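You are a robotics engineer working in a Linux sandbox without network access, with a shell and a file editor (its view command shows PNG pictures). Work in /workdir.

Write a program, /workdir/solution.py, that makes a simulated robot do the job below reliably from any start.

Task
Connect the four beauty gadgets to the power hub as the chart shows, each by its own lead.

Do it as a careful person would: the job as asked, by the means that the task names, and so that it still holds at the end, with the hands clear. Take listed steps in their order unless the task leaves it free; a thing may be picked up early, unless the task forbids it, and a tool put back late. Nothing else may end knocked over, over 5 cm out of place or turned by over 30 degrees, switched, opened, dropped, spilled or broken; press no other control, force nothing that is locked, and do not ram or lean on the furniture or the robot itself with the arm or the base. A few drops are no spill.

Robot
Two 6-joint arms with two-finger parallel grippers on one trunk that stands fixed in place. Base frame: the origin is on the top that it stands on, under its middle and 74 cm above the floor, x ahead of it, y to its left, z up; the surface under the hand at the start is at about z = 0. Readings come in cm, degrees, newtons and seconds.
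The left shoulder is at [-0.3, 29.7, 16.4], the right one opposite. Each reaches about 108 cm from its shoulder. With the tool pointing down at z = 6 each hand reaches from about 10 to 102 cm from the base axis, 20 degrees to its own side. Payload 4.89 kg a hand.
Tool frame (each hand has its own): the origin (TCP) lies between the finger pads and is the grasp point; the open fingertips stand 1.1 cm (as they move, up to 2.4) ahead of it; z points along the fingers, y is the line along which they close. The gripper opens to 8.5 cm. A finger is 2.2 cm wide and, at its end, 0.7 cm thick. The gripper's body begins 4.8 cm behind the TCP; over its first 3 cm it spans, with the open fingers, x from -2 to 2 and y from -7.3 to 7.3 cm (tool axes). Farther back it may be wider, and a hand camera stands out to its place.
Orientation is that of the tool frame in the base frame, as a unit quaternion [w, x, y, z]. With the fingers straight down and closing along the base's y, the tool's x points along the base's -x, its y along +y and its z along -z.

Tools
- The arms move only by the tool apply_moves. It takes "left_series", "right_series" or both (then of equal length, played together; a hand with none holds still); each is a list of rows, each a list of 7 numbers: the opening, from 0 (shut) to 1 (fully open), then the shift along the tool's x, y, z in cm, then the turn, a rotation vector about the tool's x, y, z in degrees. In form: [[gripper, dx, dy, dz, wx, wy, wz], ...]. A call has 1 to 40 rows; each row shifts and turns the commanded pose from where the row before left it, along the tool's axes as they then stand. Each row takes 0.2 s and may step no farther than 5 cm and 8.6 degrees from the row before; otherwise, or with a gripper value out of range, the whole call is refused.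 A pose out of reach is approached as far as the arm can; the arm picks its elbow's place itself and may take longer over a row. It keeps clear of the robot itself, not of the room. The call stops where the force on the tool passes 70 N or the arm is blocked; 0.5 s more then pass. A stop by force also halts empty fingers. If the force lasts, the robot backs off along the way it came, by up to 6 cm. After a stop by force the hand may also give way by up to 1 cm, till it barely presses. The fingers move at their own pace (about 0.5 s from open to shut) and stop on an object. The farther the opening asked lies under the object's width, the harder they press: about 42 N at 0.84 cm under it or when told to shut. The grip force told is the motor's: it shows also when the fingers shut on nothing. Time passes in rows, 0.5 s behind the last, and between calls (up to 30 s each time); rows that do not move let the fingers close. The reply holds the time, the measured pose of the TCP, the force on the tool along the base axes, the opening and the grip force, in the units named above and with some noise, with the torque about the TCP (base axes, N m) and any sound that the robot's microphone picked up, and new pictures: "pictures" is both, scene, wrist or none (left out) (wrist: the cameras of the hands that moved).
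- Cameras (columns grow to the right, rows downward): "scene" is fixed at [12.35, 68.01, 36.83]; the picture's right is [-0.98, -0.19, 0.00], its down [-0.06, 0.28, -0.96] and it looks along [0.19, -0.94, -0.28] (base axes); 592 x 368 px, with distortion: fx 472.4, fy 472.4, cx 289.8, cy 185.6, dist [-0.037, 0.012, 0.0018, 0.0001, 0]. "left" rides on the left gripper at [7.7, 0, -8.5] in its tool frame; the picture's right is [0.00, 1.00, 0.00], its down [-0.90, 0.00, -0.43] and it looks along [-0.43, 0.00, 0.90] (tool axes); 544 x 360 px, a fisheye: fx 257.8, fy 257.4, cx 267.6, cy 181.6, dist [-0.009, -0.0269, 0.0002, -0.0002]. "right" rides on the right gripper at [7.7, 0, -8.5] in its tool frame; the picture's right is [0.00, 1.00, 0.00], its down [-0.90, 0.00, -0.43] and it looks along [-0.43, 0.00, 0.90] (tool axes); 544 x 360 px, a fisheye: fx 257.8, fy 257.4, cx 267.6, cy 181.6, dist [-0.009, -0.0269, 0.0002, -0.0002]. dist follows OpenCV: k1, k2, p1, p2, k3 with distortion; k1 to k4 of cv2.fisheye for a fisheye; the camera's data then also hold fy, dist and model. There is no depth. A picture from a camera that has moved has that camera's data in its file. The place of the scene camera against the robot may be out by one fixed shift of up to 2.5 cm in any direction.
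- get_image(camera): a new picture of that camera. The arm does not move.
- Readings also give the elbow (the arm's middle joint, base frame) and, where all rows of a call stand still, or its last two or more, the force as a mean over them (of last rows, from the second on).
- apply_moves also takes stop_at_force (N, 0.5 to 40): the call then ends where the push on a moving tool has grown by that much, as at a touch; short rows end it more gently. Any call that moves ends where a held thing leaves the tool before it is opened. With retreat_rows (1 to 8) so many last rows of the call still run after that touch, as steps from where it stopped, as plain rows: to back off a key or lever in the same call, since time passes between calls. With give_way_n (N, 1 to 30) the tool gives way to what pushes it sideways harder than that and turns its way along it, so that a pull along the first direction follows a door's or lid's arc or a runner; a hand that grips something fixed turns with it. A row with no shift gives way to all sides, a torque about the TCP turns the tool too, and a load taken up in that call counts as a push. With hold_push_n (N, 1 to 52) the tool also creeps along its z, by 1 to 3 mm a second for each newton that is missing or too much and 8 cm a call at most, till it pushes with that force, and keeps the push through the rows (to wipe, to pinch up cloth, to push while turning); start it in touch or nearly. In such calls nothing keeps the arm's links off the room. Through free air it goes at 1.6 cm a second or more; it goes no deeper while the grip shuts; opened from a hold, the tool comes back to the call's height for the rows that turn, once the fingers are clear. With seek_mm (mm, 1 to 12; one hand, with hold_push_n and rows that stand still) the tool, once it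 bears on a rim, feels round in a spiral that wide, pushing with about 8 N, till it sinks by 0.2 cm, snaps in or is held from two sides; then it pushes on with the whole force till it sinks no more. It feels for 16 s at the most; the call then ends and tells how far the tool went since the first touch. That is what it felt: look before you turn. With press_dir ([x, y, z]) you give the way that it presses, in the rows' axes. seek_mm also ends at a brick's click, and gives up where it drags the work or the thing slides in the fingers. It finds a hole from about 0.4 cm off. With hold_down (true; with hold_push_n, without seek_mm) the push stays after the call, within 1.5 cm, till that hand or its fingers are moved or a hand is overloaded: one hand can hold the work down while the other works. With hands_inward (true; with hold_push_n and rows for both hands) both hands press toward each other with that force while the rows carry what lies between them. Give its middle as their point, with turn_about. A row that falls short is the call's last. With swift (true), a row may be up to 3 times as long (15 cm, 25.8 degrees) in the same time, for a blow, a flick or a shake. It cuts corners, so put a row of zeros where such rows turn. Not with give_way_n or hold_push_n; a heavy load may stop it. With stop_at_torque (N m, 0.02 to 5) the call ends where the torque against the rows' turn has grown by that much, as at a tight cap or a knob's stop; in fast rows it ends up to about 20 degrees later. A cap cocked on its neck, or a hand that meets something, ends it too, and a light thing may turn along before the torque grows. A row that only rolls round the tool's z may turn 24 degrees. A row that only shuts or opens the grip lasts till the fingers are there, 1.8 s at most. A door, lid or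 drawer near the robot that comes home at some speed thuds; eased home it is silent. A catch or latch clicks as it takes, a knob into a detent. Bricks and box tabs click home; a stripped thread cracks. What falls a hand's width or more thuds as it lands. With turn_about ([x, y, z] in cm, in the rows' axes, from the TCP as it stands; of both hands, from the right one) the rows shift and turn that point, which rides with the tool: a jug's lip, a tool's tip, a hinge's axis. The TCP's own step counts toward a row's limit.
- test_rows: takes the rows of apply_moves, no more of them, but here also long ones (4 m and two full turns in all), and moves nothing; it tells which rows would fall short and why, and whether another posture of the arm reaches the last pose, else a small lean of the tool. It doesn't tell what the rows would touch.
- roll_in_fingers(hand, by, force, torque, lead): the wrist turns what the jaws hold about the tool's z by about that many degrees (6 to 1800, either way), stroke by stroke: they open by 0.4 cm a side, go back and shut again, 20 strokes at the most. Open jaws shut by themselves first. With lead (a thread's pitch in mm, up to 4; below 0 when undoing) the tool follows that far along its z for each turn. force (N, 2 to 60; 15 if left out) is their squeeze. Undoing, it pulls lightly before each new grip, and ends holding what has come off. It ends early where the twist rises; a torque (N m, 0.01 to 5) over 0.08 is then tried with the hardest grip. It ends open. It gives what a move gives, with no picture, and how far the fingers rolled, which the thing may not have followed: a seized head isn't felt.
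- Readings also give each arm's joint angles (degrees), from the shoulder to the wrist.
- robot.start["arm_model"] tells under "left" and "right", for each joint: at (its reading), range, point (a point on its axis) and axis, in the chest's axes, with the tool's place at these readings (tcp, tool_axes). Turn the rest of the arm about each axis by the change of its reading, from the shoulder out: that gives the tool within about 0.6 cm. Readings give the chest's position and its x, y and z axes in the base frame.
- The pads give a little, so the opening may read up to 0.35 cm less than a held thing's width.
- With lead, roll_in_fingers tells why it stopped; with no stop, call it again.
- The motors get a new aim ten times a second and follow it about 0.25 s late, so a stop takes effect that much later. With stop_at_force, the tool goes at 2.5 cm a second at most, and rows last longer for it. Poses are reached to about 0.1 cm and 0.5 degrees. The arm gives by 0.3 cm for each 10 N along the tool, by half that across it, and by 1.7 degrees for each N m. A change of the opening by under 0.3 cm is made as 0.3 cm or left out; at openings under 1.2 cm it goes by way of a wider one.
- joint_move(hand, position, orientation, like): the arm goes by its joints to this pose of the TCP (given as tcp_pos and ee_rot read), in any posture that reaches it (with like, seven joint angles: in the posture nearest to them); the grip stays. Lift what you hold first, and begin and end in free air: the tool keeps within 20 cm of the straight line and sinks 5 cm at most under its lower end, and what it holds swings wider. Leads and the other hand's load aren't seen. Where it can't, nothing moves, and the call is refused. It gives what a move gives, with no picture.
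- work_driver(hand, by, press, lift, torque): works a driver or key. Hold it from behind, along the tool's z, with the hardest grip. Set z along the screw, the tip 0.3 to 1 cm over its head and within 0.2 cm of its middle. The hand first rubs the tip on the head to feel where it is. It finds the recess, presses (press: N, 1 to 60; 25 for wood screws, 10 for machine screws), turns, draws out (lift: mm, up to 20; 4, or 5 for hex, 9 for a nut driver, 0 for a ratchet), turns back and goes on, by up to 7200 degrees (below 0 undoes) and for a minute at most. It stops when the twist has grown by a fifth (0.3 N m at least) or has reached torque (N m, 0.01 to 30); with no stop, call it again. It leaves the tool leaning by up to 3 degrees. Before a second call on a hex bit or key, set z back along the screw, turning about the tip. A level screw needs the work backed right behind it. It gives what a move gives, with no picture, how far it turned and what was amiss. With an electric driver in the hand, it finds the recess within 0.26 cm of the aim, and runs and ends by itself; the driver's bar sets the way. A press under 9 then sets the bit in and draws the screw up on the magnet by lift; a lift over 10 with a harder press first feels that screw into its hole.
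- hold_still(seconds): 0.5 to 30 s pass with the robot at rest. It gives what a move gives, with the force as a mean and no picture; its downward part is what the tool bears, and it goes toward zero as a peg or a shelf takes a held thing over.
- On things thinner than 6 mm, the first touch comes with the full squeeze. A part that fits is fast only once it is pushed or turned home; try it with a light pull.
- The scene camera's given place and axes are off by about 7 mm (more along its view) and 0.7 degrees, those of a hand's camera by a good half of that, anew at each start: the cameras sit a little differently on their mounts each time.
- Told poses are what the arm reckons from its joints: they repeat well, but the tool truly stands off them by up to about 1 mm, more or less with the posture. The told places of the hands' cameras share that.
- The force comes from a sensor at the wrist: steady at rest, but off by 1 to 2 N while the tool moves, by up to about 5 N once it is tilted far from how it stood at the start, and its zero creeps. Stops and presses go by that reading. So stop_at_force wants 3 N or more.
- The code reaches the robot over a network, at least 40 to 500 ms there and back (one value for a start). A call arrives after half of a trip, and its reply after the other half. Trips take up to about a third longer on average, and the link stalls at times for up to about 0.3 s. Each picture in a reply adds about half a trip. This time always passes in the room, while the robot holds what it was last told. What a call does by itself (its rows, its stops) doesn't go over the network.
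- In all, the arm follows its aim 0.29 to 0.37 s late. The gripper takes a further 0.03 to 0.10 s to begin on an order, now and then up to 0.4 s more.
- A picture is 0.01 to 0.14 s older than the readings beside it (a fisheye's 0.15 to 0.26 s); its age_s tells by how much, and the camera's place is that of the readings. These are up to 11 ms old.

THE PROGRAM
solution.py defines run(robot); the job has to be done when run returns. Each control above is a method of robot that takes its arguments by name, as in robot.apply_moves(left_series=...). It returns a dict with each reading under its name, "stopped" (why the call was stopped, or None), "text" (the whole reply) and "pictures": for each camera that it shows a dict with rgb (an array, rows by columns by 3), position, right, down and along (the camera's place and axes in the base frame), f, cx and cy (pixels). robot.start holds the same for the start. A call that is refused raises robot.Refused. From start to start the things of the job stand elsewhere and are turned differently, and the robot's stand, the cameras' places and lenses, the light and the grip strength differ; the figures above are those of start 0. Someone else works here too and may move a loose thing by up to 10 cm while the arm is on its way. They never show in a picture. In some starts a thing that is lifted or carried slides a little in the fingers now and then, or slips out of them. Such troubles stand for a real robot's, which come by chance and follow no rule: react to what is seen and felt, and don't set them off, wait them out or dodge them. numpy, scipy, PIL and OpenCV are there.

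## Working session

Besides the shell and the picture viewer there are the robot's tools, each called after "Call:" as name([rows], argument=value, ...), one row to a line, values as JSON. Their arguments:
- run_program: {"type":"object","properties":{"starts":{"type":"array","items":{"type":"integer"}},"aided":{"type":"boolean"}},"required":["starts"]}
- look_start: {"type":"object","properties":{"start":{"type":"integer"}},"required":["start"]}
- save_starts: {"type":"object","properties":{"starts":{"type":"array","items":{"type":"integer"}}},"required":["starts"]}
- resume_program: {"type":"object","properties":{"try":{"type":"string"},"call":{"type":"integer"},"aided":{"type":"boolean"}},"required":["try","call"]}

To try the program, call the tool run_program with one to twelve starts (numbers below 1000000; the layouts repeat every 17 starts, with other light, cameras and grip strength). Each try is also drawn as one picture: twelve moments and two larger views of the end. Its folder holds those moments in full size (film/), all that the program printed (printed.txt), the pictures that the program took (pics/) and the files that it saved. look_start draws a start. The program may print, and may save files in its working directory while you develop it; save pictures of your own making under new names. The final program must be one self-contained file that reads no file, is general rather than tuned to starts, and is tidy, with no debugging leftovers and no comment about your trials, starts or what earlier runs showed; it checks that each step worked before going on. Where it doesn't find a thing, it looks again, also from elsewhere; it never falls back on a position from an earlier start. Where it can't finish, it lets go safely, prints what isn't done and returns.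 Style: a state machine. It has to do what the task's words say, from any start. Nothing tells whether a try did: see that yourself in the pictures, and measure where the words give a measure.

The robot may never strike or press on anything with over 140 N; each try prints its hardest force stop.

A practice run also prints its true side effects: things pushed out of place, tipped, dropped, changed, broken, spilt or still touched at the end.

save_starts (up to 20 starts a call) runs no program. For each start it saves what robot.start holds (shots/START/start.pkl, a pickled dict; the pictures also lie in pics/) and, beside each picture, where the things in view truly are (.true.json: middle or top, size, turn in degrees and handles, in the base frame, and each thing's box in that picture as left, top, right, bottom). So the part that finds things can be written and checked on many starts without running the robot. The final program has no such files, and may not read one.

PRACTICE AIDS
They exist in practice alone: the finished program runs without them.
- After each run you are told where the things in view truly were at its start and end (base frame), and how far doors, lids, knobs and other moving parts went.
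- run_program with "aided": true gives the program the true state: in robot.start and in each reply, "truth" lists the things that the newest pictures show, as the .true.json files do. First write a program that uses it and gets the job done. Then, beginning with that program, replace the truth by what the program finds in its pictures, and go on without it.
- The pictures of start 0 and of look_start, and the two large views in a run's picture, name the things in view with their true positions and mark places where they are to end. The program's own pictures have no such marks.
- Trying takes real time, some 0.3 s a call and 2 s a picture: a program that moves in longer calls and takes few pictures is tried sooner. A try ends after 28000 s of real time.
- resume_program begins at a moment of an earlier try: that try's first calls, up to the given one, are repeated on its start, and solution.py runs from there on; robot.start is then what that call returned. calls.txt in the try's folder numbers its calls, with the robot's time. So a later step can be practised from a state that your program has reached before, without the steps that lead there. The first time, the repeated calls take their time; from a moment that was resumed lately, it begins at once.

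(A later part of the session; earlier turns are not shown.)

```bash
cd /workdir && cat src/30_devices.py src/40_hand.py src/05_debug.py
```

```text
# ---------------------------------------------------------------- finding devices and their ports

def hue_match(tints, model):
    """1 where the colour is the device's, 0 where it is not."""
    logs = np.log(tints + 0.02)
    gap = np.hypot(logs[..., 0] - logs[..., 1] - model.hue[0], logs[..., 2] - logs[..., 1] - model.hue[1])
    reach = 0.07 + 0.25 * np.hypot(*model.hue)
    return np.clip(2 * (1.25 - gap / reach), 0, 1) * (tints[..., 1] > 0.3)


def on_face(middle, yaw, across, up):
    """Points on an upright face that is seen when looking toward `yaw`."""
    across, up = grid(np.asarray(across, float), np.asarray(up, float))
    return middle + across[..., None] * attitude(yaw)[:, 1] + up[..., None] * UP


def port_near(view, place, yaw, kind, reach=(0.3, 0.3), window=(1.1, 0.65)):
    """The dark opening nearest in shape to a port, within `reach` of a place on a face. Also its likeness."""
    step = 0.04
    across, up = (step * np.arange(-round(half / step), round(half / step) + 1) for half in np.add(reach, window))
    face = on_face(place, yaw, across, up)
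    grey = view.tints(face).mean(-1)
    y, z = grid(*(step * np.arange(-round(half / step), round(half / step) + 1) for half in window))
    y, z = np.abs(y) / kind.socket_width * 2, np.abs(z) / kind.socket_height * 2
    shape = blur(((np.hypot(y, z) if kind is BARREL else np.maximum(y, z)) > 1).astype(np.float32), 2.0)
    likeness = cv2.matchTemplate(grey, shape, cv2.TM_CCOEFF_NORMED)
    i, j = np.unravel_index(np.argmax(likeness), likeness.shape)
    patch = np.s_[i:i + shape.shape[0], j:j + shape.shape[1]]
    bright, dark = np.median(grey[patch][shape > 0.9]), np.median(grey[patch][shape < 0.4])
    weight = np.clip((bright - grey[patch]) / max(bright - dark, 1e-3) - 0.3, 1e-6, 0.4) * (shape < 0.97) + 1e-9
    middle = (face[patch] * weight[..., None]).sum((0, 1)) / weight.sum()
    return middle, float(likeness[i, j]) if dark < 0.8 * bright else 0.0


class Device:
    """The hub or a gadget: the middle of its face at port height, and the heading into that face."""

    def __init__(self, model, place=None, yaw=0.0):
        self.model, self.place, self.yaw = model, place, yaw

    def is_found(self):
        return self.place is not None

    def at(self, depth=0.0, across=0.0, height=PORT_HEIGHT):
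        return self.place + attitude(self.yaw) @ [depth, across, height - PORT_HEIGHT]

    def port(self, number):
        return self.at(across=self.model.ports[number][0])

    def holds(self, points, margin):
        """Which points lie in the device, or within the margin of it."""
        depth, across, _ = np.moveaxis((points - self.place) @ attitude(self.yaw), -1, 0)
        top = self.model.top
        height = np.where(depth > top.depth - top.half_depth - margin, top.height, BASE_HEIGHT)
        return ((depth > -margin) & (depth < BASE_DEPTH + margin)
                & (np.abs(across) < self.model.width / 2 + margin) & (points[..., 2] < height + margin))

    def handle(self):
        return self.at(*self.model.handle[:3])

    def hold(self):
        """The pose of a hand that holds the gadget from above."""
        handle = self.model.handle
        return on_table(self.handle(), self.yaw + handle.yaw, handle.lean, handle.height)._replace(roll=handle.roll)

    def solids(self):
        """Points on the rounded corners of the base, and around the upper part."""
        top, half = self.model.top, np.array([BASE_DEPTH, self.model.width, BASE_HEIGHT]) / 2
        ways = np.array(list(itertools.product((-3, -1, 1, 3), repeat=3)))
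        base = np.sign(ways) * (half - ROUNDING) + ROUNDING * ways / np.linalg.norm(ways, axis=1, keepdims=True)
        upper = [(*point, z) for point in ring(0, 1)[:, 1:] * top[2:4] + top[:2] for z in (BASE_HEIGHT, top.height)]
        return [self.at(height=0.0) + solid @ attitude(self.yaw).T for solid in (base + half * (1, 0, 1), upper)]

    def likeness(self, view):
        """How well the device's colour fills its face and ends at the face's borders."""
        half = self.model.width / 2
        inside = on_face(self.place, self.yaw, np.linspace(0.9 - half, half - 0.9, 15), (-2.0, -0.9, 0.8, 2.3))
        beside = on_face(self.place, self.yaw, (-half - 0.5, half + 0.5), (-1.5, -0.5, 0.5))
        below = on_face(self.place, self.yaw, np.linspace(1 - half, half - 1, 9), (-PORT_HEIGHT - 0.7,))
        if view.sees(inside).mean() < 0.6:
            return 0.0
        filled = hue_match(view.tints(inside), self.model)[view.sees(inside)].mean()
        return float(filled - 0.5 * hue_match(view.tints(beside), self.model).mean()
                     - hue_match(view.tints(below), self.model).mean())

    def squared_yaw(self, view):
        """The heading that makes the line where the face meets the table sharpest."""
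        half, hue = self.model.width / 2 - 1.3, np.array(self.model.hue)
        across, ups = np.linspace(-half, half, 60), np.arange(-0.9, 0.9, 0.05) - PORT_HEIGHT
        yaws, sharpness = self.yaw + np.arange(-14, 14.1, 0.5), []
        for yaw in yaws:
            logs = np.log(view.tints(on_face(self.place, yaw, across, ups)) + 0.02)
            own = np.clip((logs[..., ::2] - logs[..., 1:2]) @ hue / (hue @ hue), -0.5, 1.5).mean(0)
            sharpness.append(np.sum((own[3:] - own[:-3]) ** 2))
        weight = np.maximum(sharpness - np.percentile(sharpness, 75), 1e-9)
        return float(weight @ yaws / weight.sum())


def dark_spots(view):
    """Where small dark spots in the picture would be if they were ports."""
    grey = blur(view.rgb.mean(2), 0.7)
    contrast = 1 - grey / (cv2.morphologyEx(grey, cv2.MORPH_CLOSE, np.ones((13, 13), np.uint8)) + 1)
    count, _, stats, middles = cv2.connectedComponentsWithStats((contrast > 0.22).astype(np.uint8))
    small = (stats[:, cv2.CC_STAT_AREA] >= 4) & (stats[:, 2:4].max(1) < 30)
    spots = view.at_height(middles[small], PORT_HEIGHT)
    offset = spots - view.eye()
    return spots[view.sees(spots) & (offset[:, 0] > 10) & (np.linalg.norm(offset, axis=1) < 42)]


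def find_device(views, model):
    """The device, if one of the views shows a free port in its face; else None."""
    best, best_score = None, 1.55
    for view in views:
        for spot in dark_spots(view):
            if hue_match(view.tints(on_face(spot, 0, (-1.4, -1.1, 1.1, 1.4), (-0.3, 0.3))), model).mean() < 0.5:
                continue
            for across, kind in model.ports:
                port, likeness = port_near(view, spot, 0.0, kind)
                if likeness < 0.6:
                    continue
                port = view.at_height(view.project(port), PORT_HEIGHT)
                aslant = abs(yaw_of(port - view.eye())) / 250
                for yaw in range(-40, 41, 4):
                    device = Device(model, port - across * attitude(yaw)[:, 1], float(yaw))
                    score = likeness + device.likeness(view) - aslant - abs(yaw) / 400
                    if score > best_score:
                        best, best_score = (view, device, port, across), score
    if best is None:
        return None
    view, device, port, across = best
    for _ in range(2):
        device.yaw = device.squared_yaw(view)
        device.place = port - across * attitude(device.yaw)[:, 1]
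    device.score = best_score  #DBG
    return device


class Shade:
    """Where one view shows a device's colour, to be matched with the outline of its base."""

    def __init__(self, view, model, low, high):
        pixels = np.stack(np.meshgrid(*map(np.arange, view.rgb.shape[1::-1])), -1)
        table = view.at_height(pixels, 0.0)[..., :2]
        self.view = view
        self.seen = view.sees(view.eye() + 30 * view.ray(pixels)) & ((table > low) & (table < high)).all(-1)
        self.own = hue_match(blur(view.rgb, 0.7) / view.camera.table_colour, model)

    def match(self, device):
        """How many pixels speak for the device in this place, less those against it; and how many could."""
        hulls = [cv2.convexHull(self.view.project(solid).astype(np.float32))[:, 0] for solid in device.solids()]
        low = np.maximum(np.vstack(hulls).min(0) - 1, 0).astype(int)
        high = np.maximum(np.vstack(hulls).max(0) + 2, low).astype(int)
        patch = np.s_[low[1]:high[1], low[0]:high[0]]
        own, seen = self.own[patch], self.seen[patch]
        if not own.size:
            return 0.0, 0.0
        base, top = (cv2.fillConvexPoly(np.zeros(own.shape, np.uint8), ((hull - low) * 16).astype(np.int32), 255,
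                                        cv2.LINE_AA, 4) * seen / 255 for hull in hulls)
        bare = base * (1 - top)
        return np.sum((bare + top) * own - bare * (1 - own)), np.sum(bare + top * own)


def find_by_outline(views, model, low, high):
    """The device, if the views show its base on the part of the table between two corners; else None."""
    shades = [Shade(view, model, np.subtract(low, (6, 12)), high) for view in views]
    middles = itertools.product(*(np.arange(a + 5, b - 4, 2.0) for a, b in zip(low, high)))

    def placed(x, y, yaw):
        return Device(model, np.array([x, y, PORT_HEIGHT]) - heading(yaw) * BASE_DEPTH / 2, yaw)

    def match(pose):
        return np.sum([shade.match(placed(*pose)) for shade in shades], 0)

    best = max(((x, y, 0.0) for x, y in middles), key=lambda pose: match(pose)[0])
    steps = np.array(list(itertools.product((0, -1, 1), repeat=3))) * [1, 1, 8]
    for size in (1, 1, 1, 0.5, 0.5, 0.25, 0.25, 0.12, 0.12, 0.06):
        best = max(best + size * steps, key=lambda pose: match(pose)[0])
    score, most = match(best)
    trace("outline", model.name, best, score / (most + 1), round(most))  #DBG
    return placed(*best) if score > 0.35 * most + 100 else None


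# ---------------------------------------------------------------- moving the hand

class Pose(namedtuple("Pose", "place yaw lean roll", defaults=(0.0,))):
    """A pose of the tool: the TCP, the heading, the fingers' lean toward it and the roll about it."""

    def axes(self):
        return attitude(self.yaw, self.lean, self.roll) @ DOWN

    def shifted(self, by):
        return self._replace(place=self.place + by)

    def raised_to(self, height):
        return self.shifted(UP * (height - self.place[2]))


def pose_of(place, axes, near=0.0):
    """The pose with these tool axes, its heading counted within half a turn of another."""
    yaw, pitch, roll = Rotation.from_matrix(axes @ DOWN).as_euler("ZYX", degrees=True)
    return Pose(place, near + wrap(yaw - near), -pitch, roll)


def fingertips_at(place, yaw, lean, roll=0.0):
    """The pose that puts the nearly shut fingertips at a place."""
    pose = Pose(np.asarray(place, float), yaw, lean, roll)
    return pose.shifted(-SHUT_TIP * pose.axes()[:, 2])


def on_table(place, yaw, lean, height=0.13):
    """The pose over a place with the lowest corner of the fingertips at a height, within the wrist's range."""
    dip = FINGER_HALF_WIDTH * abs(np.sin(np.radians(lean)))
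    return fingertips_at(place * [1, 1, 0] + UP * (height + dip), (yaw + 235) % 360 - 235, lean)


def arc(plugs, cord, length, yaw, lean):
    """Poses that lift a cord from the table in an arc about its plugs, till that length of it hangs over them."""
    radius, angles = np.linalg.norm((cord - plugs)[:2]), np.linspace(0, np.pi / 2, 7)
    heights = radius * np.sin(angles) + (length + 3.5 - radius) * (angles / angles[-1]) ** 7
    return [on_table(plugs + (cord - plugs) * np.cos(angle), yaw, lean, height)
            for angle, height in zip(angles, heights)]


def hand_hull(opening):
    """Points on the outside of the fingers, the gripper's body, the camera and the wrist (tool frame)."""
    half = opening / 2
    side = [(x, half + y, z) for x in (-1.1, 1.1) for y, z in ((0, 2.4), (0.8, 2.4), (1.3, 1.0), (1.3, -0.5))]
    side += [(x, y, z) for x in (-2, 2) for y, z in ((half + 2.3, -1.3), (half / 2 + 4.4, -3.4), (7, -5.3), (7, -7.5))]
    points = side + [(x, -y, z) for x, y, z in side]
    points += [(7.7 + x, y, -8.5 + z) for x in (-2, 2.5) for y in (-2.5, 2.5) for z in (-2.5, 1.5)]
    points += [(-6, y, z) for y in (-2, 2) for z in (-12.7, -8.3)]
    return np.vstack([points] + [np.roll(ring(z, radius), -1, 1) for z, radius in ((-8, 4), (-13, 4), (-19, 5))])


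class Hand:
    """One hand, moved through poses in the base frame. It keeps track of the pose that it was last told."""

    def __init__(self, robot, side):
        self.robot, self.side, self.reply = robot, side, robot.start
        self.camera = Camera(robot.start, side)
        self.place, self.axes = self.measured()
        self.yaw, self.opening = 0.0, FULL_OPENING
        self.snaps = 0

    def measured(self):
        return np.array(self.reply[self.side + "_tcp_pos"], float), axes_of(self.reply[self.side + "_ee_rot"])

    def force(self):
        return np.array(self.reply.get(self.side + "_mean force", self.reply[self.side + "_wrist_force"]), float)

    def was_stopped(self):
        return bool(self.reply["stopped"])

    def width(self):
        return float(self.reply[self.side + "_width"])

    def pose(self):
        return pose_of(self.place, self.axes, self.yaw)

    def path(self, goals, step, turn):
        poses, last = [], self.pose()
        for goal in goals:
            swing = np.abs(np.subtract(goal[1:], last[1:])).sum()
            count = int(max(1, np.ceil(np.linalg.norm(goal.place - last.place) / step), np.ceil(swing / turn)))
            for share in np.arange(1, count + 1) / count:
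                poses.append(Pose(*(a + share * (b - a) for a, b in zip(last, goal))))
            last = goal
        return poses

    def rows(self, poses):
        rows, place, axes = [], self.place, self.axes
        for pose in poses:
            change = np.append((pose.place - place) @ axes, np.degrees(rotvec_of(axes.T @ pose.axes())))
            rows.append([self.opening / FULL_OPENING] + change.round(5).tolist())
            place, axes = pose.place, pose.axes()
        return rows

    def reaches(self, *goals):
        rows = self.rows(self.path(goals, 60.0, 90.0))
        return "every row is in reach" in self.robot.test_rows(**{self.side + "_series": rows})["text"]

    def move(self, *goals, opening=None, step=4.0, turn=8.0, rest=0, loaded=False, **options):
        """Goes through the poses and rests there for some rows. False if it was stopped or fell short."""
        if opening is not None:
            self.opening = float(np.clip(opening, 0, FULL_OPENING))
        poses = self.path(goals, step, turn)
        poses += [poses[-1] if poses else self.pose()] * rest
        pictures = options.pop("pictures", "none")
        while poses:
            now, poses = poses[:40], poses[40:]
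            self.reply = self.robot.apply_moves(**{self.side + "_series": self.rows(now)}, **options,
                                                pictures="none" if poses else pictures)
            text = self.reply["text"]
            self.snaps += any(line.startswith("heard") and "snap" in line for line in text.splitlines())
            trace("call", str(self.reply["stopped"]).replace("the force on the tool", "force")[15:85], [l[:110] for l in text.splitlines() if not l.startswith(("time_s", "left_", "right_", "chest", "stop"))], self.measured()[0].round(1)) if self.reply["stopped"] or "leant" in text or "out of reach" in text or "heard" in text and "heard: snap\n" not in text + "\n" else 0  #DBG
            place, axes = self.measured()
            if self.reply["stopped"] or "out of reach" in text:
                self.yaw = min(now, key=lambda pose: np.linalg.norm(pose.axes() - axes)).yaw
                self.place, self.axes = place, axes
                return False
            self.place, self.axes, self.yaw = now[-1].place, now[-1].axes(), now[-1].yaw
            if not loaded:
                self.place = self.place + 0.3 * (place - self.place)
                self.axes = self.axes @ turned(0.3 * rotvec_of(self.axes.T @ axes))
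        return True

    def grip(self, opening):
        self.move(opening=opening, rest=2, loaded=True)
        return self.width()

    def look(self, *goals, **options):
        """Moves, comes to rest and takes a picture."""
        self.move(*goals, rest=2, pictures="wrist", **options)
        pictures = self.reply.get("pictures") or {}
        if self.side not in pictures or self.reply["stopped"]:
            pictures = self.robot.get_image(camera=self.side)["pictures"]
        view = View(pictures[self.side], self.camera, self.width())
        keep(view)  #DBG
        return view

    def swing(self, pose, like):
        """Goes to a pose by the joints, in the posture nearest to the given joint angles."""
        orientation = np.roll(Rotation.from_matrix(pose.axes()).as_quat(), 1)
        self.reply = self.robot.joint_move(hand=self.side, position=pose.place.tolist(),
                                           orientation=orientation.tolist(), like=like)
        (self.place, self.axes), self.yaw = self.measured(), pose.yaw

    def pose_at(self, angles):
        """The tool's pose at given joint angles."""
        model = self.robot.start["arm_model"][self.side]
        axes, shift = np.eye(3), np.array(self.robot.start["chest position"], float)
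        for angle, at, axis, point in zip(angles, model["at"], model["axis"], np.array(model["point"])):
            turn = turned(np.radians(angle - at) * np.array(axis))
            shift, axes = shift + axes @ (point - turn @ point), axes @ turn
        return pose_of(shift + axes @ model["tcp"], axes @ np.array(model["tool_axes"]).T)

    def camera_at(self, place, lean, yaw=0.0):
        """The pose that puts the camera at a place."""
        pose = Pose(np.asarray(place, float), yaw, lean)
        return pose.shifted(-pose.axes() @ self.camera.told_place)
import pickle  #DBG
_N = [0]  #DBG
_LOG = lambda: open("log.txt", "a")  #DBG
def trace(*a): print(f"[{_N[0]}]", *[np.round(x, 2).tolist() if isinstance(x, (np.ndarray, float, np.floating)) else x for x in a], file=_LOG(), flush=True)  #DBG
def keep(v):  #DBG
    _N[0] += 1  #DBG
    d = dict(v.__dict__); d["rgb"] = v.rgb.astype(np.uint8); d["camera"] = dict(v.camera.__dict__)  #DBG
    pickle.dump(d, open(f"v{_N[0]:03d}.pkl", "wb"))  #DBG
```

```bash
cd /workdir && cat src/20_plugs.py; cat dev/lg.sh; cat dev/lib.py
```

```text
# ---------------------------------------------------------------- finding plugs and cords

CELL = 0.1


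def grid(xs, ys):
    return np.meshgrid(xs, ys, indexing="ij")


def learn_table_colour(views):
    """Takes the table's colour from views that look straight down on it."""
    across, along = grid(np.arange(-8, 8, 0.4), np.arange(-8, 8, 0.4))
    patch = np.stack([across, along, 0 * along], -1)
    colours = [sample(v.rgb, v.project(patch + v.eye() * [1, 1, 0])).reshape(-1, 3) for v in views]
    views[0].camera.table_colour = np.median(np.vstack(colours), 0).astype(np.float32)


def paint(tints, colour):
    """A measure that rises by about 1 from the bare table, lit or shaded, to a lead of this colour."""
    red, green, blue = np.moveaxis(np.log(tints + 0.03), -1, 0)
    if colour == "red":
        return np.clip((red - green) / 0.8, 0, 1)
    if colour == "blue":
        return np.clip((blue - red) / 1.0, 0, 1)
    if colour == "yellow":
        return np.clip((green - blue) / 0.7, 0, 1)
    return -np.maximum(np.maximum(red, green), blue - 0.2) / 0.7


class Plan:
    """Views redrawn as one map of the table, with the places where each lead's colour shows."""

    def __init__(self, views, low, high):
        self.views, self.low = views, np.asarray(low[:2], float)
        xs, ys = grid(*(np.arange(a, b, CELL) for a, b in zip(low[:2], high[:2])))
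        self.points = np.stack([xs, ys, np.full_like(xs, 0.5)], -1)
        nearest, self.tints = np.full(xs.shape, np.inf), np.ones(self.points.shape, np.float32)
        for view in views:
            distance = np.where(view.sees(self.points), np.linalg.norm(self.points - view.eye(), axis=-1), np.inf)
            self.tints[distance < nearest] = view.tints(self.points)[distance < nearest]
            nearest = np.minimum(nearest, distance)
        self.seen = np.isfinite(nearest)
        logs = np.log(self.tints + 0.03)
        table = cv2.resize(ndimage.median_filter(logs[2::5, 2::5], (11, 11, 1)), logs.shape[1::-1])
        red, green, blue = np.moveaxis(logs - table, -1, 0)
        dark = np.clip(-green, 0, 1)
        masks = {"red": red - green > 0.16 + 0.17 * dark,
                 "blue": (blue - green > 0.4 - 0.15 * dark) & (red - green < 0.03),
                 "yellow": (green - blue > 0.27 + 0.3 * dark) & (red - green < 0.3)}
        coloured = ndimage.binary_dilation(masks["red"] | masks["blue"] | masks["yellow"])
        masks["black"] = (np.maximum(red, green) < -0.46) & ~coloured
        self.masks = {colour: mask.astype(np.float32) for colour, mask in masks.items()}
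        self.leads = np.max(list(self.masks.values()), 0)

    def at(self, image, points):
        """The values of a map-sized image at a list or a grid of points."""
        if points.ndim == 2:
            return self.at(image, points[None])[0]
        return sample(image, (points[..., 1::-1] - self.low[::-1]) / CELL)

    def view_of(self, points):
        """The view that shows all these points from nearest, or None."""
        views = [view for view in self.views if view.sees(points).all()]
        return min(views, key=lambda view: np.linalg.norm(view.eye() - points.mean(0)), default=None)

    def plug_guesses(self, colour):
        """The places (middle of the body) and headings that look like a plug, the best first."""
        own = self.masks[colour]
        likely = own + 0.6 * (self.leads - own)
        thick = blur(own, 3.5)
        thick[1::2], thick[:, 1::2] = 0, 0
        places = self.points[thick > 0.55][:4000]
        if not len(places):
            return []
        zones = [(likely, 1.0, np.linspace(-1.15, 1.15, 7), (-0.4, 0, 0.4)),
                 (likely, 0.4, (-1.6, -1.9, -2.2, -2.5), (0,)),
                 (own, -0.3, (1.6, 1.9), (-0.45, 0.45)),
                 (own, -0.4, (2.6, 2.9, 3.2), (-0.2, 0, 0.2)),
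                 (own, -0.6, (-1, 0, 1), (-1.3, 1.3)),
                 (own, -0.3, (-1.8, -2.3), (-0.65, 0.65))]
        yaws = np.arange(-180, 180, 10)
        scores = np.zeros((len(places), len(yaws)))
        for image, weight, along, across in zones:
            zone = np.array([(x, y, 0) for x in along for y in across])
            for i, yaw in enumerate(yaws):
                scores[:, i] += weight * self.at(image, places[:, None] + zone @ attitude(yaw).T).mean(1)
        guesses, best = [], scores.max(1)
        while best.max() > 1.0 and len(guesses) < 5:
            i = int(np.argmax(best))
            yaw = float(yaws[np.argmax(scores[i])])
            guesses.append((places[i], yaw, float(best[i])))
            offset = (places - places[i]) @ attitude(yaw)
            best[(np.abs(offset[:, 0]) < 2.6) & (np.abs(offset[:, 1]) < 1.0)] = 0
        return guesses


def ring(x, radius):
    angles = np.linspace(0, 2 * np.pi, 20, endpoint=False)
    return np.column_stack([np.full(20, x), radius * np.cos(angles), radius * np.sin(angles)])


def plug_parts(kind):
    """The corners of the body, less its rounded edges, and of the strain relief."""
    front, back, width, height = 0.0, -kind.body, kind.width - 0.1, kind.height - 0.07
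    if kind is BARREL:
        body = np.vstack([ring(front, width / 2), ring(back, width / 2)])
    else:
        body = np.array([(x, y * width, z * height) for x in (front, back) for y in (-0.5, 0.5) for z in (-0.5, 0.5)])
    return body, np.vstack([ring(-kind.body, RELIEF_RADII[0]), ring(-kind.body - kind.relief, RELIEF_RADII[1])])


class Plug:
    """A plug's pose, and how well its outline fits the pictures."""

    def __init__(self, colour, kind, place, axes):
        self.colour, self.kind, self.place, self.axes = colour, kind, np.asarray(place, float), axes
        self.fit = self.sureness = 0.0
        self.in_hand, self.view = False, None

    def copy(self):
        return Plug(self.colour, self.kind, self.place, self.axes)

    def at(self, along, across=0.0, up=0.0):
        return self.place + self.axes @ [along, across, up]

    def middle(self):
        return self.at(-self.kind.body / 2)

    def yaw(self):
        return yaw_of(self.axes[:, 0])

    def pitch(self):
        return float(np.degrees(np.arcsin(self.axes[2, 0])))

    def outline(self, view):
        """Points on the outline (plug frame), their pixels and the outward normals there."""
        parts = plug_parts(self.kind)
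        pixels = [view.project(self.place + part @ self.axes.T).astype(np.float32) for part in parts]
        orders = [cv2.convexHull(p, returnPoints=False)[:, 0] for p in pixels]
        points, normals = [], []
        for own, other in ((0, 1), (1, 0)):
            loop = np.append(orders[own], orders[own][0])
            sides = np.diff(pixels[own][loop], axis=0)
            lengths = np.linalg.norm(sides, axis=1) + 1e-6
            run = np.append(0, np.cumsum(lengths))
            for way in np.linspace(0, run[-1], 24 if own else 56, endpoint=False):
                i = int(np.searchsorted(run, way, "right")) - 1
                share = (way - run[i]) / lengths[i]
                point = parts[own][loop[i]] * (1 - share) + parts[own][loop[i + 1]] * share
                pixel = pixels[own][loop[i]] + share * sides[i]
                hidden = cv2.pointPolygonTest(pixels[other][orders[other]], tuple(map(float, pixel)), True) > -1.5
                hidden = hidden or self.in_hand and abs(point[1]) > self.kind.width / 2 - 0.2
                if not hidden and point[0] > 0.1 - self.kind.body - self.kind.relief:
                    points.append(point)
                    normals.append(np.array([sides[i][1], -sides[i][0]]) / lengths[i])
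        points = np.array(points)
        return points, view.project(self.place + points @ self.axes.T), np.array(normals)

    def edges(self, view, reach):
        """Where the picture shows the outline, within `reach` cm of where it is expected, and how surely."""
        points, pixels, normals = self.outline(view)
        reach = max(reach * view.focal[0] / np.linalg.norm(self.middle() - view.eye()), 1.5)
        steps = np.arange(-reach - 1, reach + 1, 0.25)[:, None]
        line = pixels + steps[..., None] * normals
        inner, outer = (sample(view.rgb, line + side * normals) / view.camera.table_colour for side in (-1, 1))
        drop = (paint(inner, self.colour) - paint(outer, self.colour)) * (1 - 0.35 * (steps / reach) ** 2)
        contrast = np.linalg.norm(inner - outer, axis=-1) * (np.abs(steps - steps[np.argmax(drop, 0), 0]) < 1.6)
        weight = np.maximum(contrast - 0.75 * contrast.max(0), 1e-9)
        found = pixels + normals * ((weight * steps).sum(0) / weight.sum(0))[:, None]
        return points, found, normals, np.clip(drop.max(0) / 0.2 - 0.5, 0, 1)

    def refine(self, views, slack, reaches=(0.45, 0.3, 0.15), about=-1.3):
        """Fits the outline to the views, moving it within its slack and turning it about a point of its axis."""
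        place, axes, pivot = self.place, self.axes, np.array([about, 0, 0])
        change = np.zeros(6)

        def settle(change):
            self.axes = axes @ turned(np.radians(change[3:]))
            self.place = place + axes @ (pivot + change[:3]) - self.axes @ pivot

        def misfit(change):
            settle(change)
            gaps = [trust * np.sum((view.project(self.place + points @ self.axes.T) - found) * normals, 1)
                    for view, (points, found, normals, trust) in zip(views, edges)]
            return np.concatenate(gaps + [change / slack])

        for reach in reaches:
            edges = [self.edges(view, reach) for view in views]
            change = least_squares(misfit, change, loss="soft_l1", f_scale=0.4, max_nfev=12).x
            gaps = misfit(change)[:-6]
        trust = np.concatenate([edge[3] for edge in edges])
        self.fit = float(np.mean(trust * np.exp(-(gaps / (trust + 1e-3) / 0.9) ** 2)))
        return self


# How far a plug may be from where it is thought to be: along (cm) and about (degrees) its own axes.
LYING = np.array([1.0, 1.0, 0.03, 1.0, 1.0, 20.0])
ON_EDGE = np.array([1.0, 0.03, 1.0, 1.0, 20.0, 1.0])
PROPPED = np.array([1.0, 0.5, 0.5, 8.0, 5.0, 5.0])
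IN_HAND = np.array([0.02, 0.01, 0.5, 0.1, 2.0, 0.1])
IN_PORT = np.array([0.03, 0.05, 0.02, 1.0, 6.0, 6.0])
SEATED = np.array([0.4, 0.4, 0.03, 1.0, 1.0, 5.0])


def lying_plug(view, colour, kind, middle, yaw):
    """The plug of this kind that best fits a guess, lying flat or standing on its edge."""
    front = middle * [1, 1, 0] + heading(yaw) * kind.body / 2
    plug = Plug(colour, kind, front + UP * kind.height / 2, attitude(yaw)).refine([view], LYING)
    if kind is not BARREL and plug.fit < 0.75:
        on_edge = Plug(colour, kind, front + UP * kind.width / 2, attitude(yaw, 0, 90)).refine([view], ON_EDGE)
        if on_edge.fit > plug.fit + 0.1:
            return on_edge
    return plug


def plugs_in(plan, colour, kinds):
    """The plugs of a colour that lie on the mapped part of the table."""
    plugs = []
    for middle, yaw, score in plan.plug_guesses(colour):
        view = plan.view_of(middle + np.outer((2, -2.5), heading(yaw)))
        if view is not None:
            plug = max((lying_plug(view, colour, kind, middle, yaw) for kind in kinds), key=lambda p: p.fit)
            plug.view, plug.sureness = view, plug.fit + score - 1.4
            plugs.append(plug)
    return plugs
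#!/bin/bash
# lg.sh run [from] [count]
grep -v "^\[[0-9]*\] \(power\|lit\|nail\|wax\|brush\|calibrate\)\|call None \[\]" /workdir/runs/$1/log.txt | sed 's/, /,/g; s/ lead in the / /; s/ lead in / /; s/ of the power hub//' | cut -c1-${W:-170} | tail -n +${2:-1} | head -${3:-60}
import glob,pickle,json,sys,re
for _f in sorted(glob.glob('/workdir/src/*.py')): exec(compile(open(_f).read(),_f,'exec'))
DATA=sorted(glob.glob('/workdir/runs/00[89]_start*'))
def start_no(d): return int(re.search(r'start(\d+)',d).group(1))
def mount_of(d):
    return Camera(pickle.load(open(f'/workdir/shots/{start_no(d)%17}/start.pkl','rb')),'left')
def loadv(d,n,m):
    p=pickle.load(open(f'{d}/{n}.pkl','rb')); return View(p['pic'],m,p['last']['left_width'])
def truth(d): return pickle.load(open(d+'/truth.pkl','rb'))
def bgr(a): return np.clip(a,0,255).astype(np.uint8)[:,:,::-1].copy()

def setup(d):
    m=mount_of(d); vs=[loadv(d,f'top{i}',m) for i in range(3)]; calibrate(vs); learn_table_colour(vs); return m,vs
def true_plugs(d):
    out=[]
    for t in truth(d):
        if 'plug' in t['name']:
            k={1.2:BARREL,1.8:USB_A,1.4:USB_C}[t['size'][0]]
            out.append((t['name'].split()[0],k,np.array(t['centre']),t['yaw']+90,t['tilt']))
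    return out
def V(run,n):
    d=pickle.load(open(f'{run}/v{n:03d}.pkl','rb')); v=View.__new__(View); v.__dict__.update(d)
    c=Camera.__new__(Camera); c.__dict__.update(d['camera']); v.camera=c; v.rgb=v.rgb.astype(np.float32); return v
```

Call:
run_program(starts=[2,4,12])

```text
start 2: the program ran to its end; ended at 1196 s after 472 calls; force stops 0; side effects: none; picture: runs/019_start2/film.png
truly, at the start (base frame, cm): red lead middle [27.9, 3.3, 0.2]; red plug middle [38.3, -0.1, 0.6], turned -92.0 degrees; red plug middle [38.6, 6.7, 0.6], turned -92.0 degrees; blue lead middle [19.0, 10.1, 0.2]; blue plug middle [29.1, 14.5, 0.5], turned -85.0 degrees; blue plug middle [29.6, 7.7, 0.5], turned -85.0 degrees; black lead middle [25.3, -32.1, 0.2]; black plug middle [36.3, -33.0, 0.6], turned -77.0 degrees; black plug middle [34.7, -26.4, 0.6], turned -77.0 degrees; yellow lead middle [26.1, -15.0, 0.2]; yellow plug middle [36.0, -10.2, 0.5], turned -82.0 degrees; yellow plug middle [36.8, -17.0, 0.5], turned -82.0 degrees; brush washer middle [47.5, -33.0, 7.1], turned -90.0 degrees; wax warmer middle [47.5, -22.4, 6.3], turned -90.0 degrees; lit mirror middle [47.5, 15.8, 10.5], turned -90.0 degrees; power hub middle [47.5, -8.5, 3.1], turned -90.0 degrees
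truly, at the end (base frame, cm): red lead middle [32.7, 6.6, 2.1]; red plug middle [41.3, -3.0, 3.0], turned -92.0 degrees; red plug middle [41.2, 15.8, 2.9], turned 94.0 degrees; blue lead middle [32.3, -13.5, 2.1]; blue plug middle [41.2, -6.7, 2.9], turned -90.0 degrees; blue plug middle [41.1, -22.4, 3.0], turned -90.0 degrees; black lead middle [31.3, -2.6, 1.8]; black plug middle [41.3, -10.3, 3.0], turned -90.0 degrees; black plug middle [41.2, 5.3, 2.9], turned -90.0 degrees; yellow lead middle [31.8, -23.2, 1.4]; yellow plug middle [41.2, -13.9, 3.0], turned -90.0 degrees; yellow plug middle [41.1, -33.0, 3.0], turned -90.0 degrees; power hub middle [47.6, -8.5, 3.1], turned -90.0 degrees; nail drill middle [47.6, 5.3, 9.4], turned -90.0 degrees; wax warmer middle [47.6, -22.4, 6.3], turned -90.0 degrees; lit mirror middle [47.6, 15.8, 10.5], turned -90.0 degrees

start 4: the program ran to its end; ended at 977 s after 387 calls; force stops 3, the hardest at 104 N; side effects: none; picture: runs/019_start4/film.png
truly, at the start (base frame, cm): red lead middle [26.5, -4.4, 0.5]; red plug middle [36.5, -8.9, 0.6], turned -94.0 degrees; red plug middle [37.0, -2.1, 0.6], turned -94.0 degrees; blue lead middle [16.4, 6.4, 0.2]; blue plug middle [27.4, 6.1, 0.5], turned -110.0 degrees; blue plug middle [25.0, -0.3, 0.5], turned -110.0 degrees; black lead middle [17.3, -26.4, 0.2]; black plug middle [27.5, -30.6, 0.6], turned -95.0 degrees; black plug middle [28.0, -23.8, 0.6], turned -95.0 degrees; yellow lead middle [26.4, -13.6, 0.2]; yellow plug middle [37.4, -14.0, 0.5], turned -110.0 degrees; yellow plug middle [35.0, -20.3, 0.5], turned -110.0 degrees; brush washer middle [47.5, -33.0, 7.1], turned -90.0 degrees; nail drill middle [47.5, 5.2,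 9.4], turned -90.0 degrees; lit mirror middle [47.5, 15.8, 10.5], turned -90.0 degrees; wax warmer middle [60.7, -13.3, 6.3], turned -99.0 degrees
truly, at the end (base frame, cm): red lead middle [31.8, 6.5, 1.4]; red plug middle [41.3, -3.1, 3.0], turned -90.0 degrees; red plug middle [41.3, 15.8, 3.0], turned -90.0 degrees; blue lead middle [31.9, -13.9, 2.1]; blue plug middle [41.2, -6.7, 3.0], turned -90.0 degrees; blue plug middle [41.1, -22.4, 3.0], turned -91.0 degrees; black lead middle [31.4, -2.8, 1.4]; black plug middle [41.3, -10.3, 3.0], turned -90.0 degrees; black plug middle [41.3, 5.2, 3.0], turned -90.0 degrees; yellow lead middle [31.8, -23.2, 1.4]; yellow plug middle [41.2, -13.9, 3.0], turned -90.0 degrees; yellow plug middle [41.1, -33.0, 2.9], turned -91.0 degrees; lit mirror middle [47.6, 15.8, 10.5], turned -90.0 degrees; nail drill middle [47.6, 5.2, 9.4], turned -90.0 degrees; purple pyjama top middle [52.8, 34.7, 4.4], its own corners (two of the hem, then the upper outer ends) [[62.2, 35.5, 0.4], [51.8, 32.9, 0.2], [60.9, 47.6, 1.2], [59.7, 28.8, 0.1]], the middle of its top edge [41.8, 37.9, 0.4], 12% lying open; power hub middle [47.6, -8.5, 3.1], turned -90.0 degrees

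start 12: the program ran to its end; ended at 673 s after 413 calls; force stops 0; side effects: pressed on wall far with the arm or base; picture: runs/019_start12/film.png
truly, at the start (base frame, cm): red lead middle [26.4, 2.4, 0.2]; red plug middle [36.9, -0.9, 0.6], turned -90.0 degrees; red plug middle [36.9, 5.9, 0.6], turned -90.0 degrees; blue lead middle [19.0, 15.3, 0.2]; blue plug middle [30.0, 16.2, 0.5], turned -103.0 degrees; blue plug middle [28.3, 9.6, 0.5], turned -103.0 degrees; black lead middle [27.0, -29.6, 0.2]; black plug middle [38.0, -30.6, 0.6], turned -77.0 degrees; black plug middle [36.5, -24.0, 0.6], turned -77.0 degrees; yellow lead middle [22.8, -13.3, 0.2]; yellow plug middle [33.3, -9.7, 0.5], turned -89.0 degrees; yellow plug middle [33.3, -16.5, 0.5], turned -89.0 degrees; nail drill middle [47.5, 5.2, 9.4], turned -90.0 degrees; power hub middle [47.5, -8.5, 3.1], turned -90.0 degrees; lit mirror middle [59.8, 11.6, 10.5], turned -91.0 degrees; wax warmer middle [59.8, -13.6, 6.3], turned -93.0 degrees
truly, at the end (base frame, cm): red lead middle [23.3, -22.8, 0.4]; red plug middle [33.4, -26.1, 0.6], turned -77.0 degrees; red plug middle [33.8, -19.1, 0.7], turned -100.0 degrees; blue lead middle [19.0, 15.3, 0.2]; blue plug middle [30.0, 16.2, 0.5], turned -103.0 degrees; blue plug middle [28.3, 9.6, 0.5], turned -103.0 degrees; black lead middle [31.6, -2.3, 1.3]; black plug middle [41.3, -10.2, 3.0], turned -90.0 degrees; black plug middle [41.3, 5.2, 3.0], turned -91.0 degrees; yellow lead middle [31.8, -23.5, 1.2]; yellow plug middle [41.2, -13.9, 2.9], turned -89.0 degrees; yellow plug middle [41.1, -33.0, 3.0], turned -90.0 degrees; brush washer middle [47.6, -33.0, 7.1], turned -90.0 degrees; power hub middle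 [47.6, -8.4, 3.1], turned -90.0 degrees; wax warmer middle [59.8, -13.6, 6.3], turned -93.0 degrees
Not done: the red lead in port 1 of the power hub
Not done: the red lead in the lit mirror
Not done: the blue lead in port 2 of the power hub
Not done: the blue lead in the wax warmer
```

```bash
cd /workdir; W=200 dev/lg.sh 019_start2 1 30; echo ------; W=200 dev/lg.sh 019_start4 1 40; echo -----; W=200 dev/lg.sh 019_start12 1 50
```

```text
[7] outline nail drill [59.66,-3.89,-0.96] 0.54 2565
[8] outline nail drill [59.53,-3.96,-1.44] 0.6 7076
[8] holding nail drill [64.38,-6.13,13.44] 1.68 [-4.93,-1.17,0.63]
[8]   lifted 1.63 [-1.1,-0.5,-10.3]
[8]   there [66.1,18.17,16.66] 1.63 [-0.6,-0.7,-11.0]
[8]   down [66.17,18.16,13.58] 1.63 [-2.1,-1.7,-4.3]
[9] outline nail drill [63.47,19.35,8.0] 0.76 5312
[10] outline nail drill [63.41,19.36,8.0] 0.81 11444
[10] holding nail drill [65.69,17.21,13.65] 1.63 [0.56,-0.71,0.06]
[10]   lifted 1.63 [-0.5,0.6,-8.5]
[10]   there [48.8,2.63,14.4] 1.72 [-5.7,1.4,1.2]
[10]   down [48.86,2.59,14.36] 1.72 [-6.1,0.4,10.9]
[17] seen red[36]l(38,-0,-2) yel[40]A(36,-10,8)C(37,-17,7) bla[40]l(35,-26,14)l(36,-33,13) blu[40]A(29,14,5)C(29,8,7)
[18] == move blue for red handle [12.0,9.0] moves 1
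[18] cord 99 199 [12.21,9.42,2.4] -92 0 True w 0.27
[18] lay at [28.0,21.0] -15 w 0.27
[22] seen red[36]l(38,-0,-1) yel[40]A(36,-10,9)C(37,-17,7) bla[40]l(35,-26,14)l(36,-33,13) blu[40]A(26,25,-6)C(25,19,12)
[23] == move red for red handle [23.0,4.0] moves 1
[23] cord 84 185 [23.33,6.05,2.4] -129 0 True w 0.27
[23] lay at [33.0,6.0] 0 w 0.2
[27] seen red[34]l(28,7,10)l(30,4,18) yel[40]A(36,-10,8)C(37,-17,6) bla[40]l(35,-26,13)l(36,-33,13) blu[40]A(26,25,-7)C(25,19,12)
[27] call  ['left hand out of reach,approached as far as the arm can: row 2 (row 2: joint 3 at its end (1 is at the should',"left joints allow a turn about the tool's z of: [230.0,-110.0]"] [30.5,-38.
[32] seen red[33]l(28,7,10)l(30,4,18) yel[40]A(36,-10,8)C(37,-17,6) bla[40]l(35,-26,13)l(36,-33,13) blu[18]A(26,25,-7)C(25,19,12)
[36] call  ['left hand out of reach,approached as far as the arm can: row 4 (row 4: joint 3 at its end (1 is at the should',"left joints allow a turn about the tool's z of: [230.0,-120.0]"] [36.1,-36.
[37] seen red[33]l(28,7,9)l(30,4,18) yel[40]A(36,-10,8)A(37,-17,10) bla[40]l(35,-26,13)l(36,-33,13) blu[18]A(26,25,-7)C(25,19,12)
[37] == red plug at [30.0,4.0] try 1
[39] plug barrel [31.08,4.06,0.59] ypr [18.0,1.0,-1.0] fit 0.9 way 0.0
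[39] grasp True width 1.16 raised 0.01 the red port 1
[40] align w 1.16 mid 0.03 tip 0.01 pitch -0.28 fit 0.9 port [42.36,-3.1] [0.06,0.04] 0.97
[40]   push 0 0.31/3 0.47/7 0.71/12 1.07/10! 1.07/15! [0.04,-0.06] [1.0,0.0]
------
[7] outline wax warmer [60.38,-13.35,-9.6] 0.97 1951
[8] outline wax warmer [60.44,-13.29,-9.52] 0.97 5306
[8] holding wax warmer [58.85,-13.16,12.44] 1.97 [2.91,-1.57,-0.49]
[8]   lifted 1.97 [3.2,-2.5,-11.7]
[8]   there [60.83,-6.34,12.72] 1.97 [3.3,-2.9,-11.3]
[8]   down [60.84,-6.37,12.43] 1.97 [3.0,-2.3,-10.2]
[9] outline wax warmer [62.63,-6.29,-0.96] 0.92 2317
[10] outline wax warmer [62.63,-6.22,-2.0] 0.95 6522
[10] holding wax warmer [64.68,-5.14,13.44] 1.97 [-5.87,6.06,8.64]
[10]   lifted 1.97 [-5.2,5.1,3.6]
[10] call 7 (left hand): the held thing left the tool; the commanded pose is now ["left joints allow a turn about the tool's z of: [80.0,-260.0]"] [66.4,-0.7,16.7]
[10]   there [66.44,-0.68,16.7] 0.0 [-0.7,0.9,-0.1]
[10]   down [66.44,-0.68,16.7] 0.0 [-0.7,0.9,-0.1]
[11] outline wax warmer [64.38,-3.22,0.48] 0.95 2503
[12] outline wax warmer [64.44,-3.16,0.48] 0.97 7113
[12] holding wax warmer [64.68,-2.08,13.44] 1.97 [-2.88,2.61,0.34]
[12]   lifted 1.97 [-0.9,1.3,-10.8]
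[12]   there [66.44,19.16,16.62] 1.97 [-1.4,0.3,-11.1]
[12]   down [66.44,19.14,13.46] 1.97 [-3.2,2.6,-6.4]
[13] outline wax warmer [66.19,18.09,0.48] 0.97 3093
[14] outline wax warmer [66.19,18.09,0.48] 0.97 8185
[14] holding wax warmer [65.77,18.08,13.65] 1.97 [-0.45,-1.26,0.57]
[14]   lifted 1.97 [-0.8,0.8,-11.0]
[14] call 5 (left hand): the held thing left the tool; the commanded pose is now ["left joints allow a turn about the tool's z of: [180.0,-160.0]"] [65.8,18.1,21.1]
[14]   there [65.77,18.08,21.14] 0.0 [0.1,0.7,-0.2]
[14]   down [65.77,18.08,21.14] 0.0 [0.1,0.7,-0.2]
[14] call 5 (left hand): force passed its limit at 104 N (the readings are from  ["left joints allow a turn about the tool's z of: [190.0,-150.0]"] [61.4,14.2,28.0]
[14] call 3 (left hand): force passed its limit at 83 N (the readings are from a ["left joints allow a turn about the tool's z of: [190.0,-150.0]"] [60.8,14.6,26.7]
[15] call 3 (left hand): force passed its limit at 74 N (the readings are from a ["left joints allow a turn about the tool's z of: [190.0,-150.0]"] [59.5,15.0,26.4]
[18] outline nail drill [73.43,-40.4,2.48] -1.0 364
[18] outline wax warmer [66.19,18.15,1.44] 0.98 3027
[19] outline wax warmer [66.19,18.15,0.48] 0.98 8032
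[19] holding wax warmer [65.77,18.14,13.65] 1.97 [-0.69,-1.17,0.53]
[19]   lifted 1.97 [-0.3,1.0,-10.6]
[19]   there [46.74,-22.43,13.98] 1.97 [-0.5,1.4,-11.1]
[19]   down [46.72,-22.42,13.96] 1.97 [-3.8,3.6,-2.7]
[26] seen red[40]l(37,-2,-3)l(36,-9,-3) yel[40]A(37,-14,-20)C(35,-20,-18) bla[40]l(28,-24,-4)l(27,-31,-4) blu[40]A(27,6,-19)A(25,-0,-14)
[27] == move blue for red handle [10.0,9.0] moves 1
[27] call 5 (left hand): force changed by as much as was asked; the commanded po ["left joints allow a turn about the tool's z of: [110.0,-230.0]"] [10.1,8.8,2.5]
[27] cord 99 200 [10.09,8.77,2.4] -119 0 False w 0.27
-----
[7] outline lit mirror [59.94,11.37,0.56] 0.96 6034
[7] outline wax warmer [60.07,-13.69,-0.48] 0.51 1754
[8] outline lit mirror [59.88,11.37,1.04] 0.97 14795
[8] holding lit mirror [61.16,12.59,18.43] 1.28 [1.54,2.11,1.41]
[8]   lifted 1.28 [0.6,1.3,-7.9]
[8] call 9 (left hand): force changed by as much as was asked; the commanded po ["left joints allow a turn about the tool's z of: [90.0,-260.0]"] [58.9,13.2,26.5]
[8]   there [58.93,13.22,26.47] 1.28 [2.2,2.2,-10.6]
[8] call 9 (left hand): force changed by as much as was asked; the commanded po ["left joints allow a turn about the tool's z of: [90.0,-260.0]"] [59.0,13.2,24.5]
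[8]   down [59.01,13.18,24.49] 1.28 [1.3,1.0,-6.9]
[12] outline lit mirror [64.31,9.44,-38.4] 0.86 7182
[12] outline wax warmer [59.57,-14.12,-2.0] 0.63 1846
[13] outline lit mirror [63.37,9.76,-38.4] 0.86 15567
[13] call 7 (left hand): the arm was blocked (hand on something outside); the co ["left joints allow a turn about the tool's z of: [60.0,-280.0]",'the left wrist leant on something,up to 541 N','harde
[13] call 3 (left hand): the arm was blocked (hand on something outside); the co ["left joints allow a turn about the tool's z of: [60.0,-280.0]",'the left wrist leant on something,up to 132 N','harde
[13] call 2 (left hand): the arm was blocked (hand on something outside); the co ["left joints allow a turn about the tool's z of: [60.0,-290.0]",'the left wrist leant on something,up to 80 N','hardes
[13] call 5 (left hand): the arm was blocked (hand on something outside); the co ["left joints allow a turn about the tool's z of: [60.0,-290.0]",'the left wrist leant on something,up to 95 N','hardes
[17] outline lit mirror [64.25,9.56,-38.4] 0.86 7219
[17] outline wax warmer [59.57,-14.0,-2.0] 0.63 1860
[18] outline lit mirror [63.37,9.88,-38.4] 0.86 15706
[18] call 7 (left hand): the arm was blocked (hand on something outside); the co ["left joints allow a turn about the tool's z of: [60.0,-280.0]",'the left wrist leant on something,up to 63 N','hardes
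[18] call 3 (left hand): the arm was blocked (hand on something outside); the co ["left joints allow a turn about the tool's z of: [60.0,-280.0]",'the left wrist leant on something,up to 65 N','hardes
[18] call 2 (left hand): the arm was blocked (hand on something outside); the co ["left joints allow a turn about the tool's z of: [60.0,-280.0]",'the left wrist leant on something,up to 75 N','hardes
[18] call 5 (left hand): the arm was blocked (hand on something outside); the co ["left joints allow a turn about the tool's z of: [60.0,-290.0]",'the left wrist leant on something,up to 74 N','hardes
[22] outline lit mirror [64.26,9.44,-38.4] 0.86 7122
[22] outline wax warmer [59.57,-14.0,-2.0] 0.63 1848
[23] outline lit mirror [63.37,9.82,-38.4] 0.86 15608
[23] call 7 (left hand): the arm was blocked (hand on something outside); the co ["left joints allow a turn about the tool's z of: [60.0,-280.0]",'the left wrist leant on something,up to 54 N','hardes
[23] call 3 (left hand): the arm was blocked (hand on something outside); the co ["left joints allow a turn about the tool's z of: [60.0,-280.0]",'the left wrist leant on something,up to 59 N','hardes
[23] call 4 (left hand): the arm was blocked (hand on something outside); the co ["left joints allow a turn about the tool's z of: [60.0,-290.0]",'the left wrist leant on something,up to 66 N','hardes
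[23] call 4 (left hand): the arm was blocked; the commanded pose is now the meas ["left joints allow a turn about the tool's z of: [60.0,-290.0]",'the left wrist leant on something,up to 19 N','hardes
[23] call  ["left joints allow a turn about the tool's z of: [80.0,-260.0]",'the left wrist leant on something,up to 9 N','hardest press of base,trunk or arm so far: 508 N'] [37.1,16.9,28.0]
[27] outline lit mirror [64.31,9.44,-38.4] 0.86 7166
[27] outline wax warmer [59.57,-14.06,-1.04] 0.64 1846
[28] outline lit mirror [63.37,9.88,-38.4] 0.86 15711
[28] call 7 (left hand): the arm was blocked (hand on something outside); the co ["left joints allow a turn about the tool's z of: [60.0,-280.0]",'the left wrist leant on something,up to 58 N','hardes
[28] call 3 (left hand): the arm was blocked (hand on something outside); the co ["left joints allow a turn about the tool's z of: [60.0,-280.0]",'the left wrist leant on something,up to 61 N','hardes
[28] call 2 (left hand): the arm was blocked; the commanded pose is now the meas ["left joints allow a turn about the tool's z of: [60.0,-280.0]",'the left wrist leant on something,up to 62 N','hardes
[28] call 1 (left hand): the arm was blocked (hand on something outside); the co ["left joints allow a turn about the tool's z of: [60.0,-280.0]",'the left wrist leant on something,up to 99 N','hardes
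[32] outline lit mirror [64.25,9.44,-38.4] 0.86 7158
[32] outline wax warmer [59.57,-14.06,-1.52] 0.64 1847
[33] outline lit mirror [63.37,9.76,-38.4] 0.86 15617
[33] call 7 (left hand): the arm was blocked (hand on something outside); the co ["left joints allow a turn about the tool's z of: [60.0,-280.0]",'the left wrist leant on something,up to 63 N','hardes
[33] call 3 (left hand): the arm was blocked (hand on something outside); the co ["left joints allow a turn about the tool's z of: [60.0,-280.0]",'the left wrist leant on something,up to 52 N','hardes
[33] call 2 (left hand): the arm was blocked (hand on something outside); the co ["left joints allow a turn about the tool's z of: [60.0,-280.0]",'the left wrist leant on something,up to 75 N','hardes
[33] call 5 (left hand): the arm was blocked (hand on something outside); the co ["left joints allow a turn about the tool's z of: [60.0,-290.0]",'the left wrist leant on something,up to 75 N','hardes
[37] outline lit mirror [64.32,9.5,-38.4] 0.85 7158
[37] outline wax warmer [59.69,-14.06,-2.48] 0.62 1849
[38] outline lit mirror [63.37,9.94,-38.4] 0.86 15663
[38] call 7 (left hand): the arm was blocked (hand on something outside); the co ["left joints allow a turn about the tool's z of: [60.0,-280.0]",'the left wrist leant on something,up to 64 N','hardes
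[38] call 3 (left hand): the arm was blocked (hand on something outside); the co ["left joints allow a turn about the tool's z of: [60.0,-280.0]",'the left wrist leant on something,up to 60 N','hardes
```

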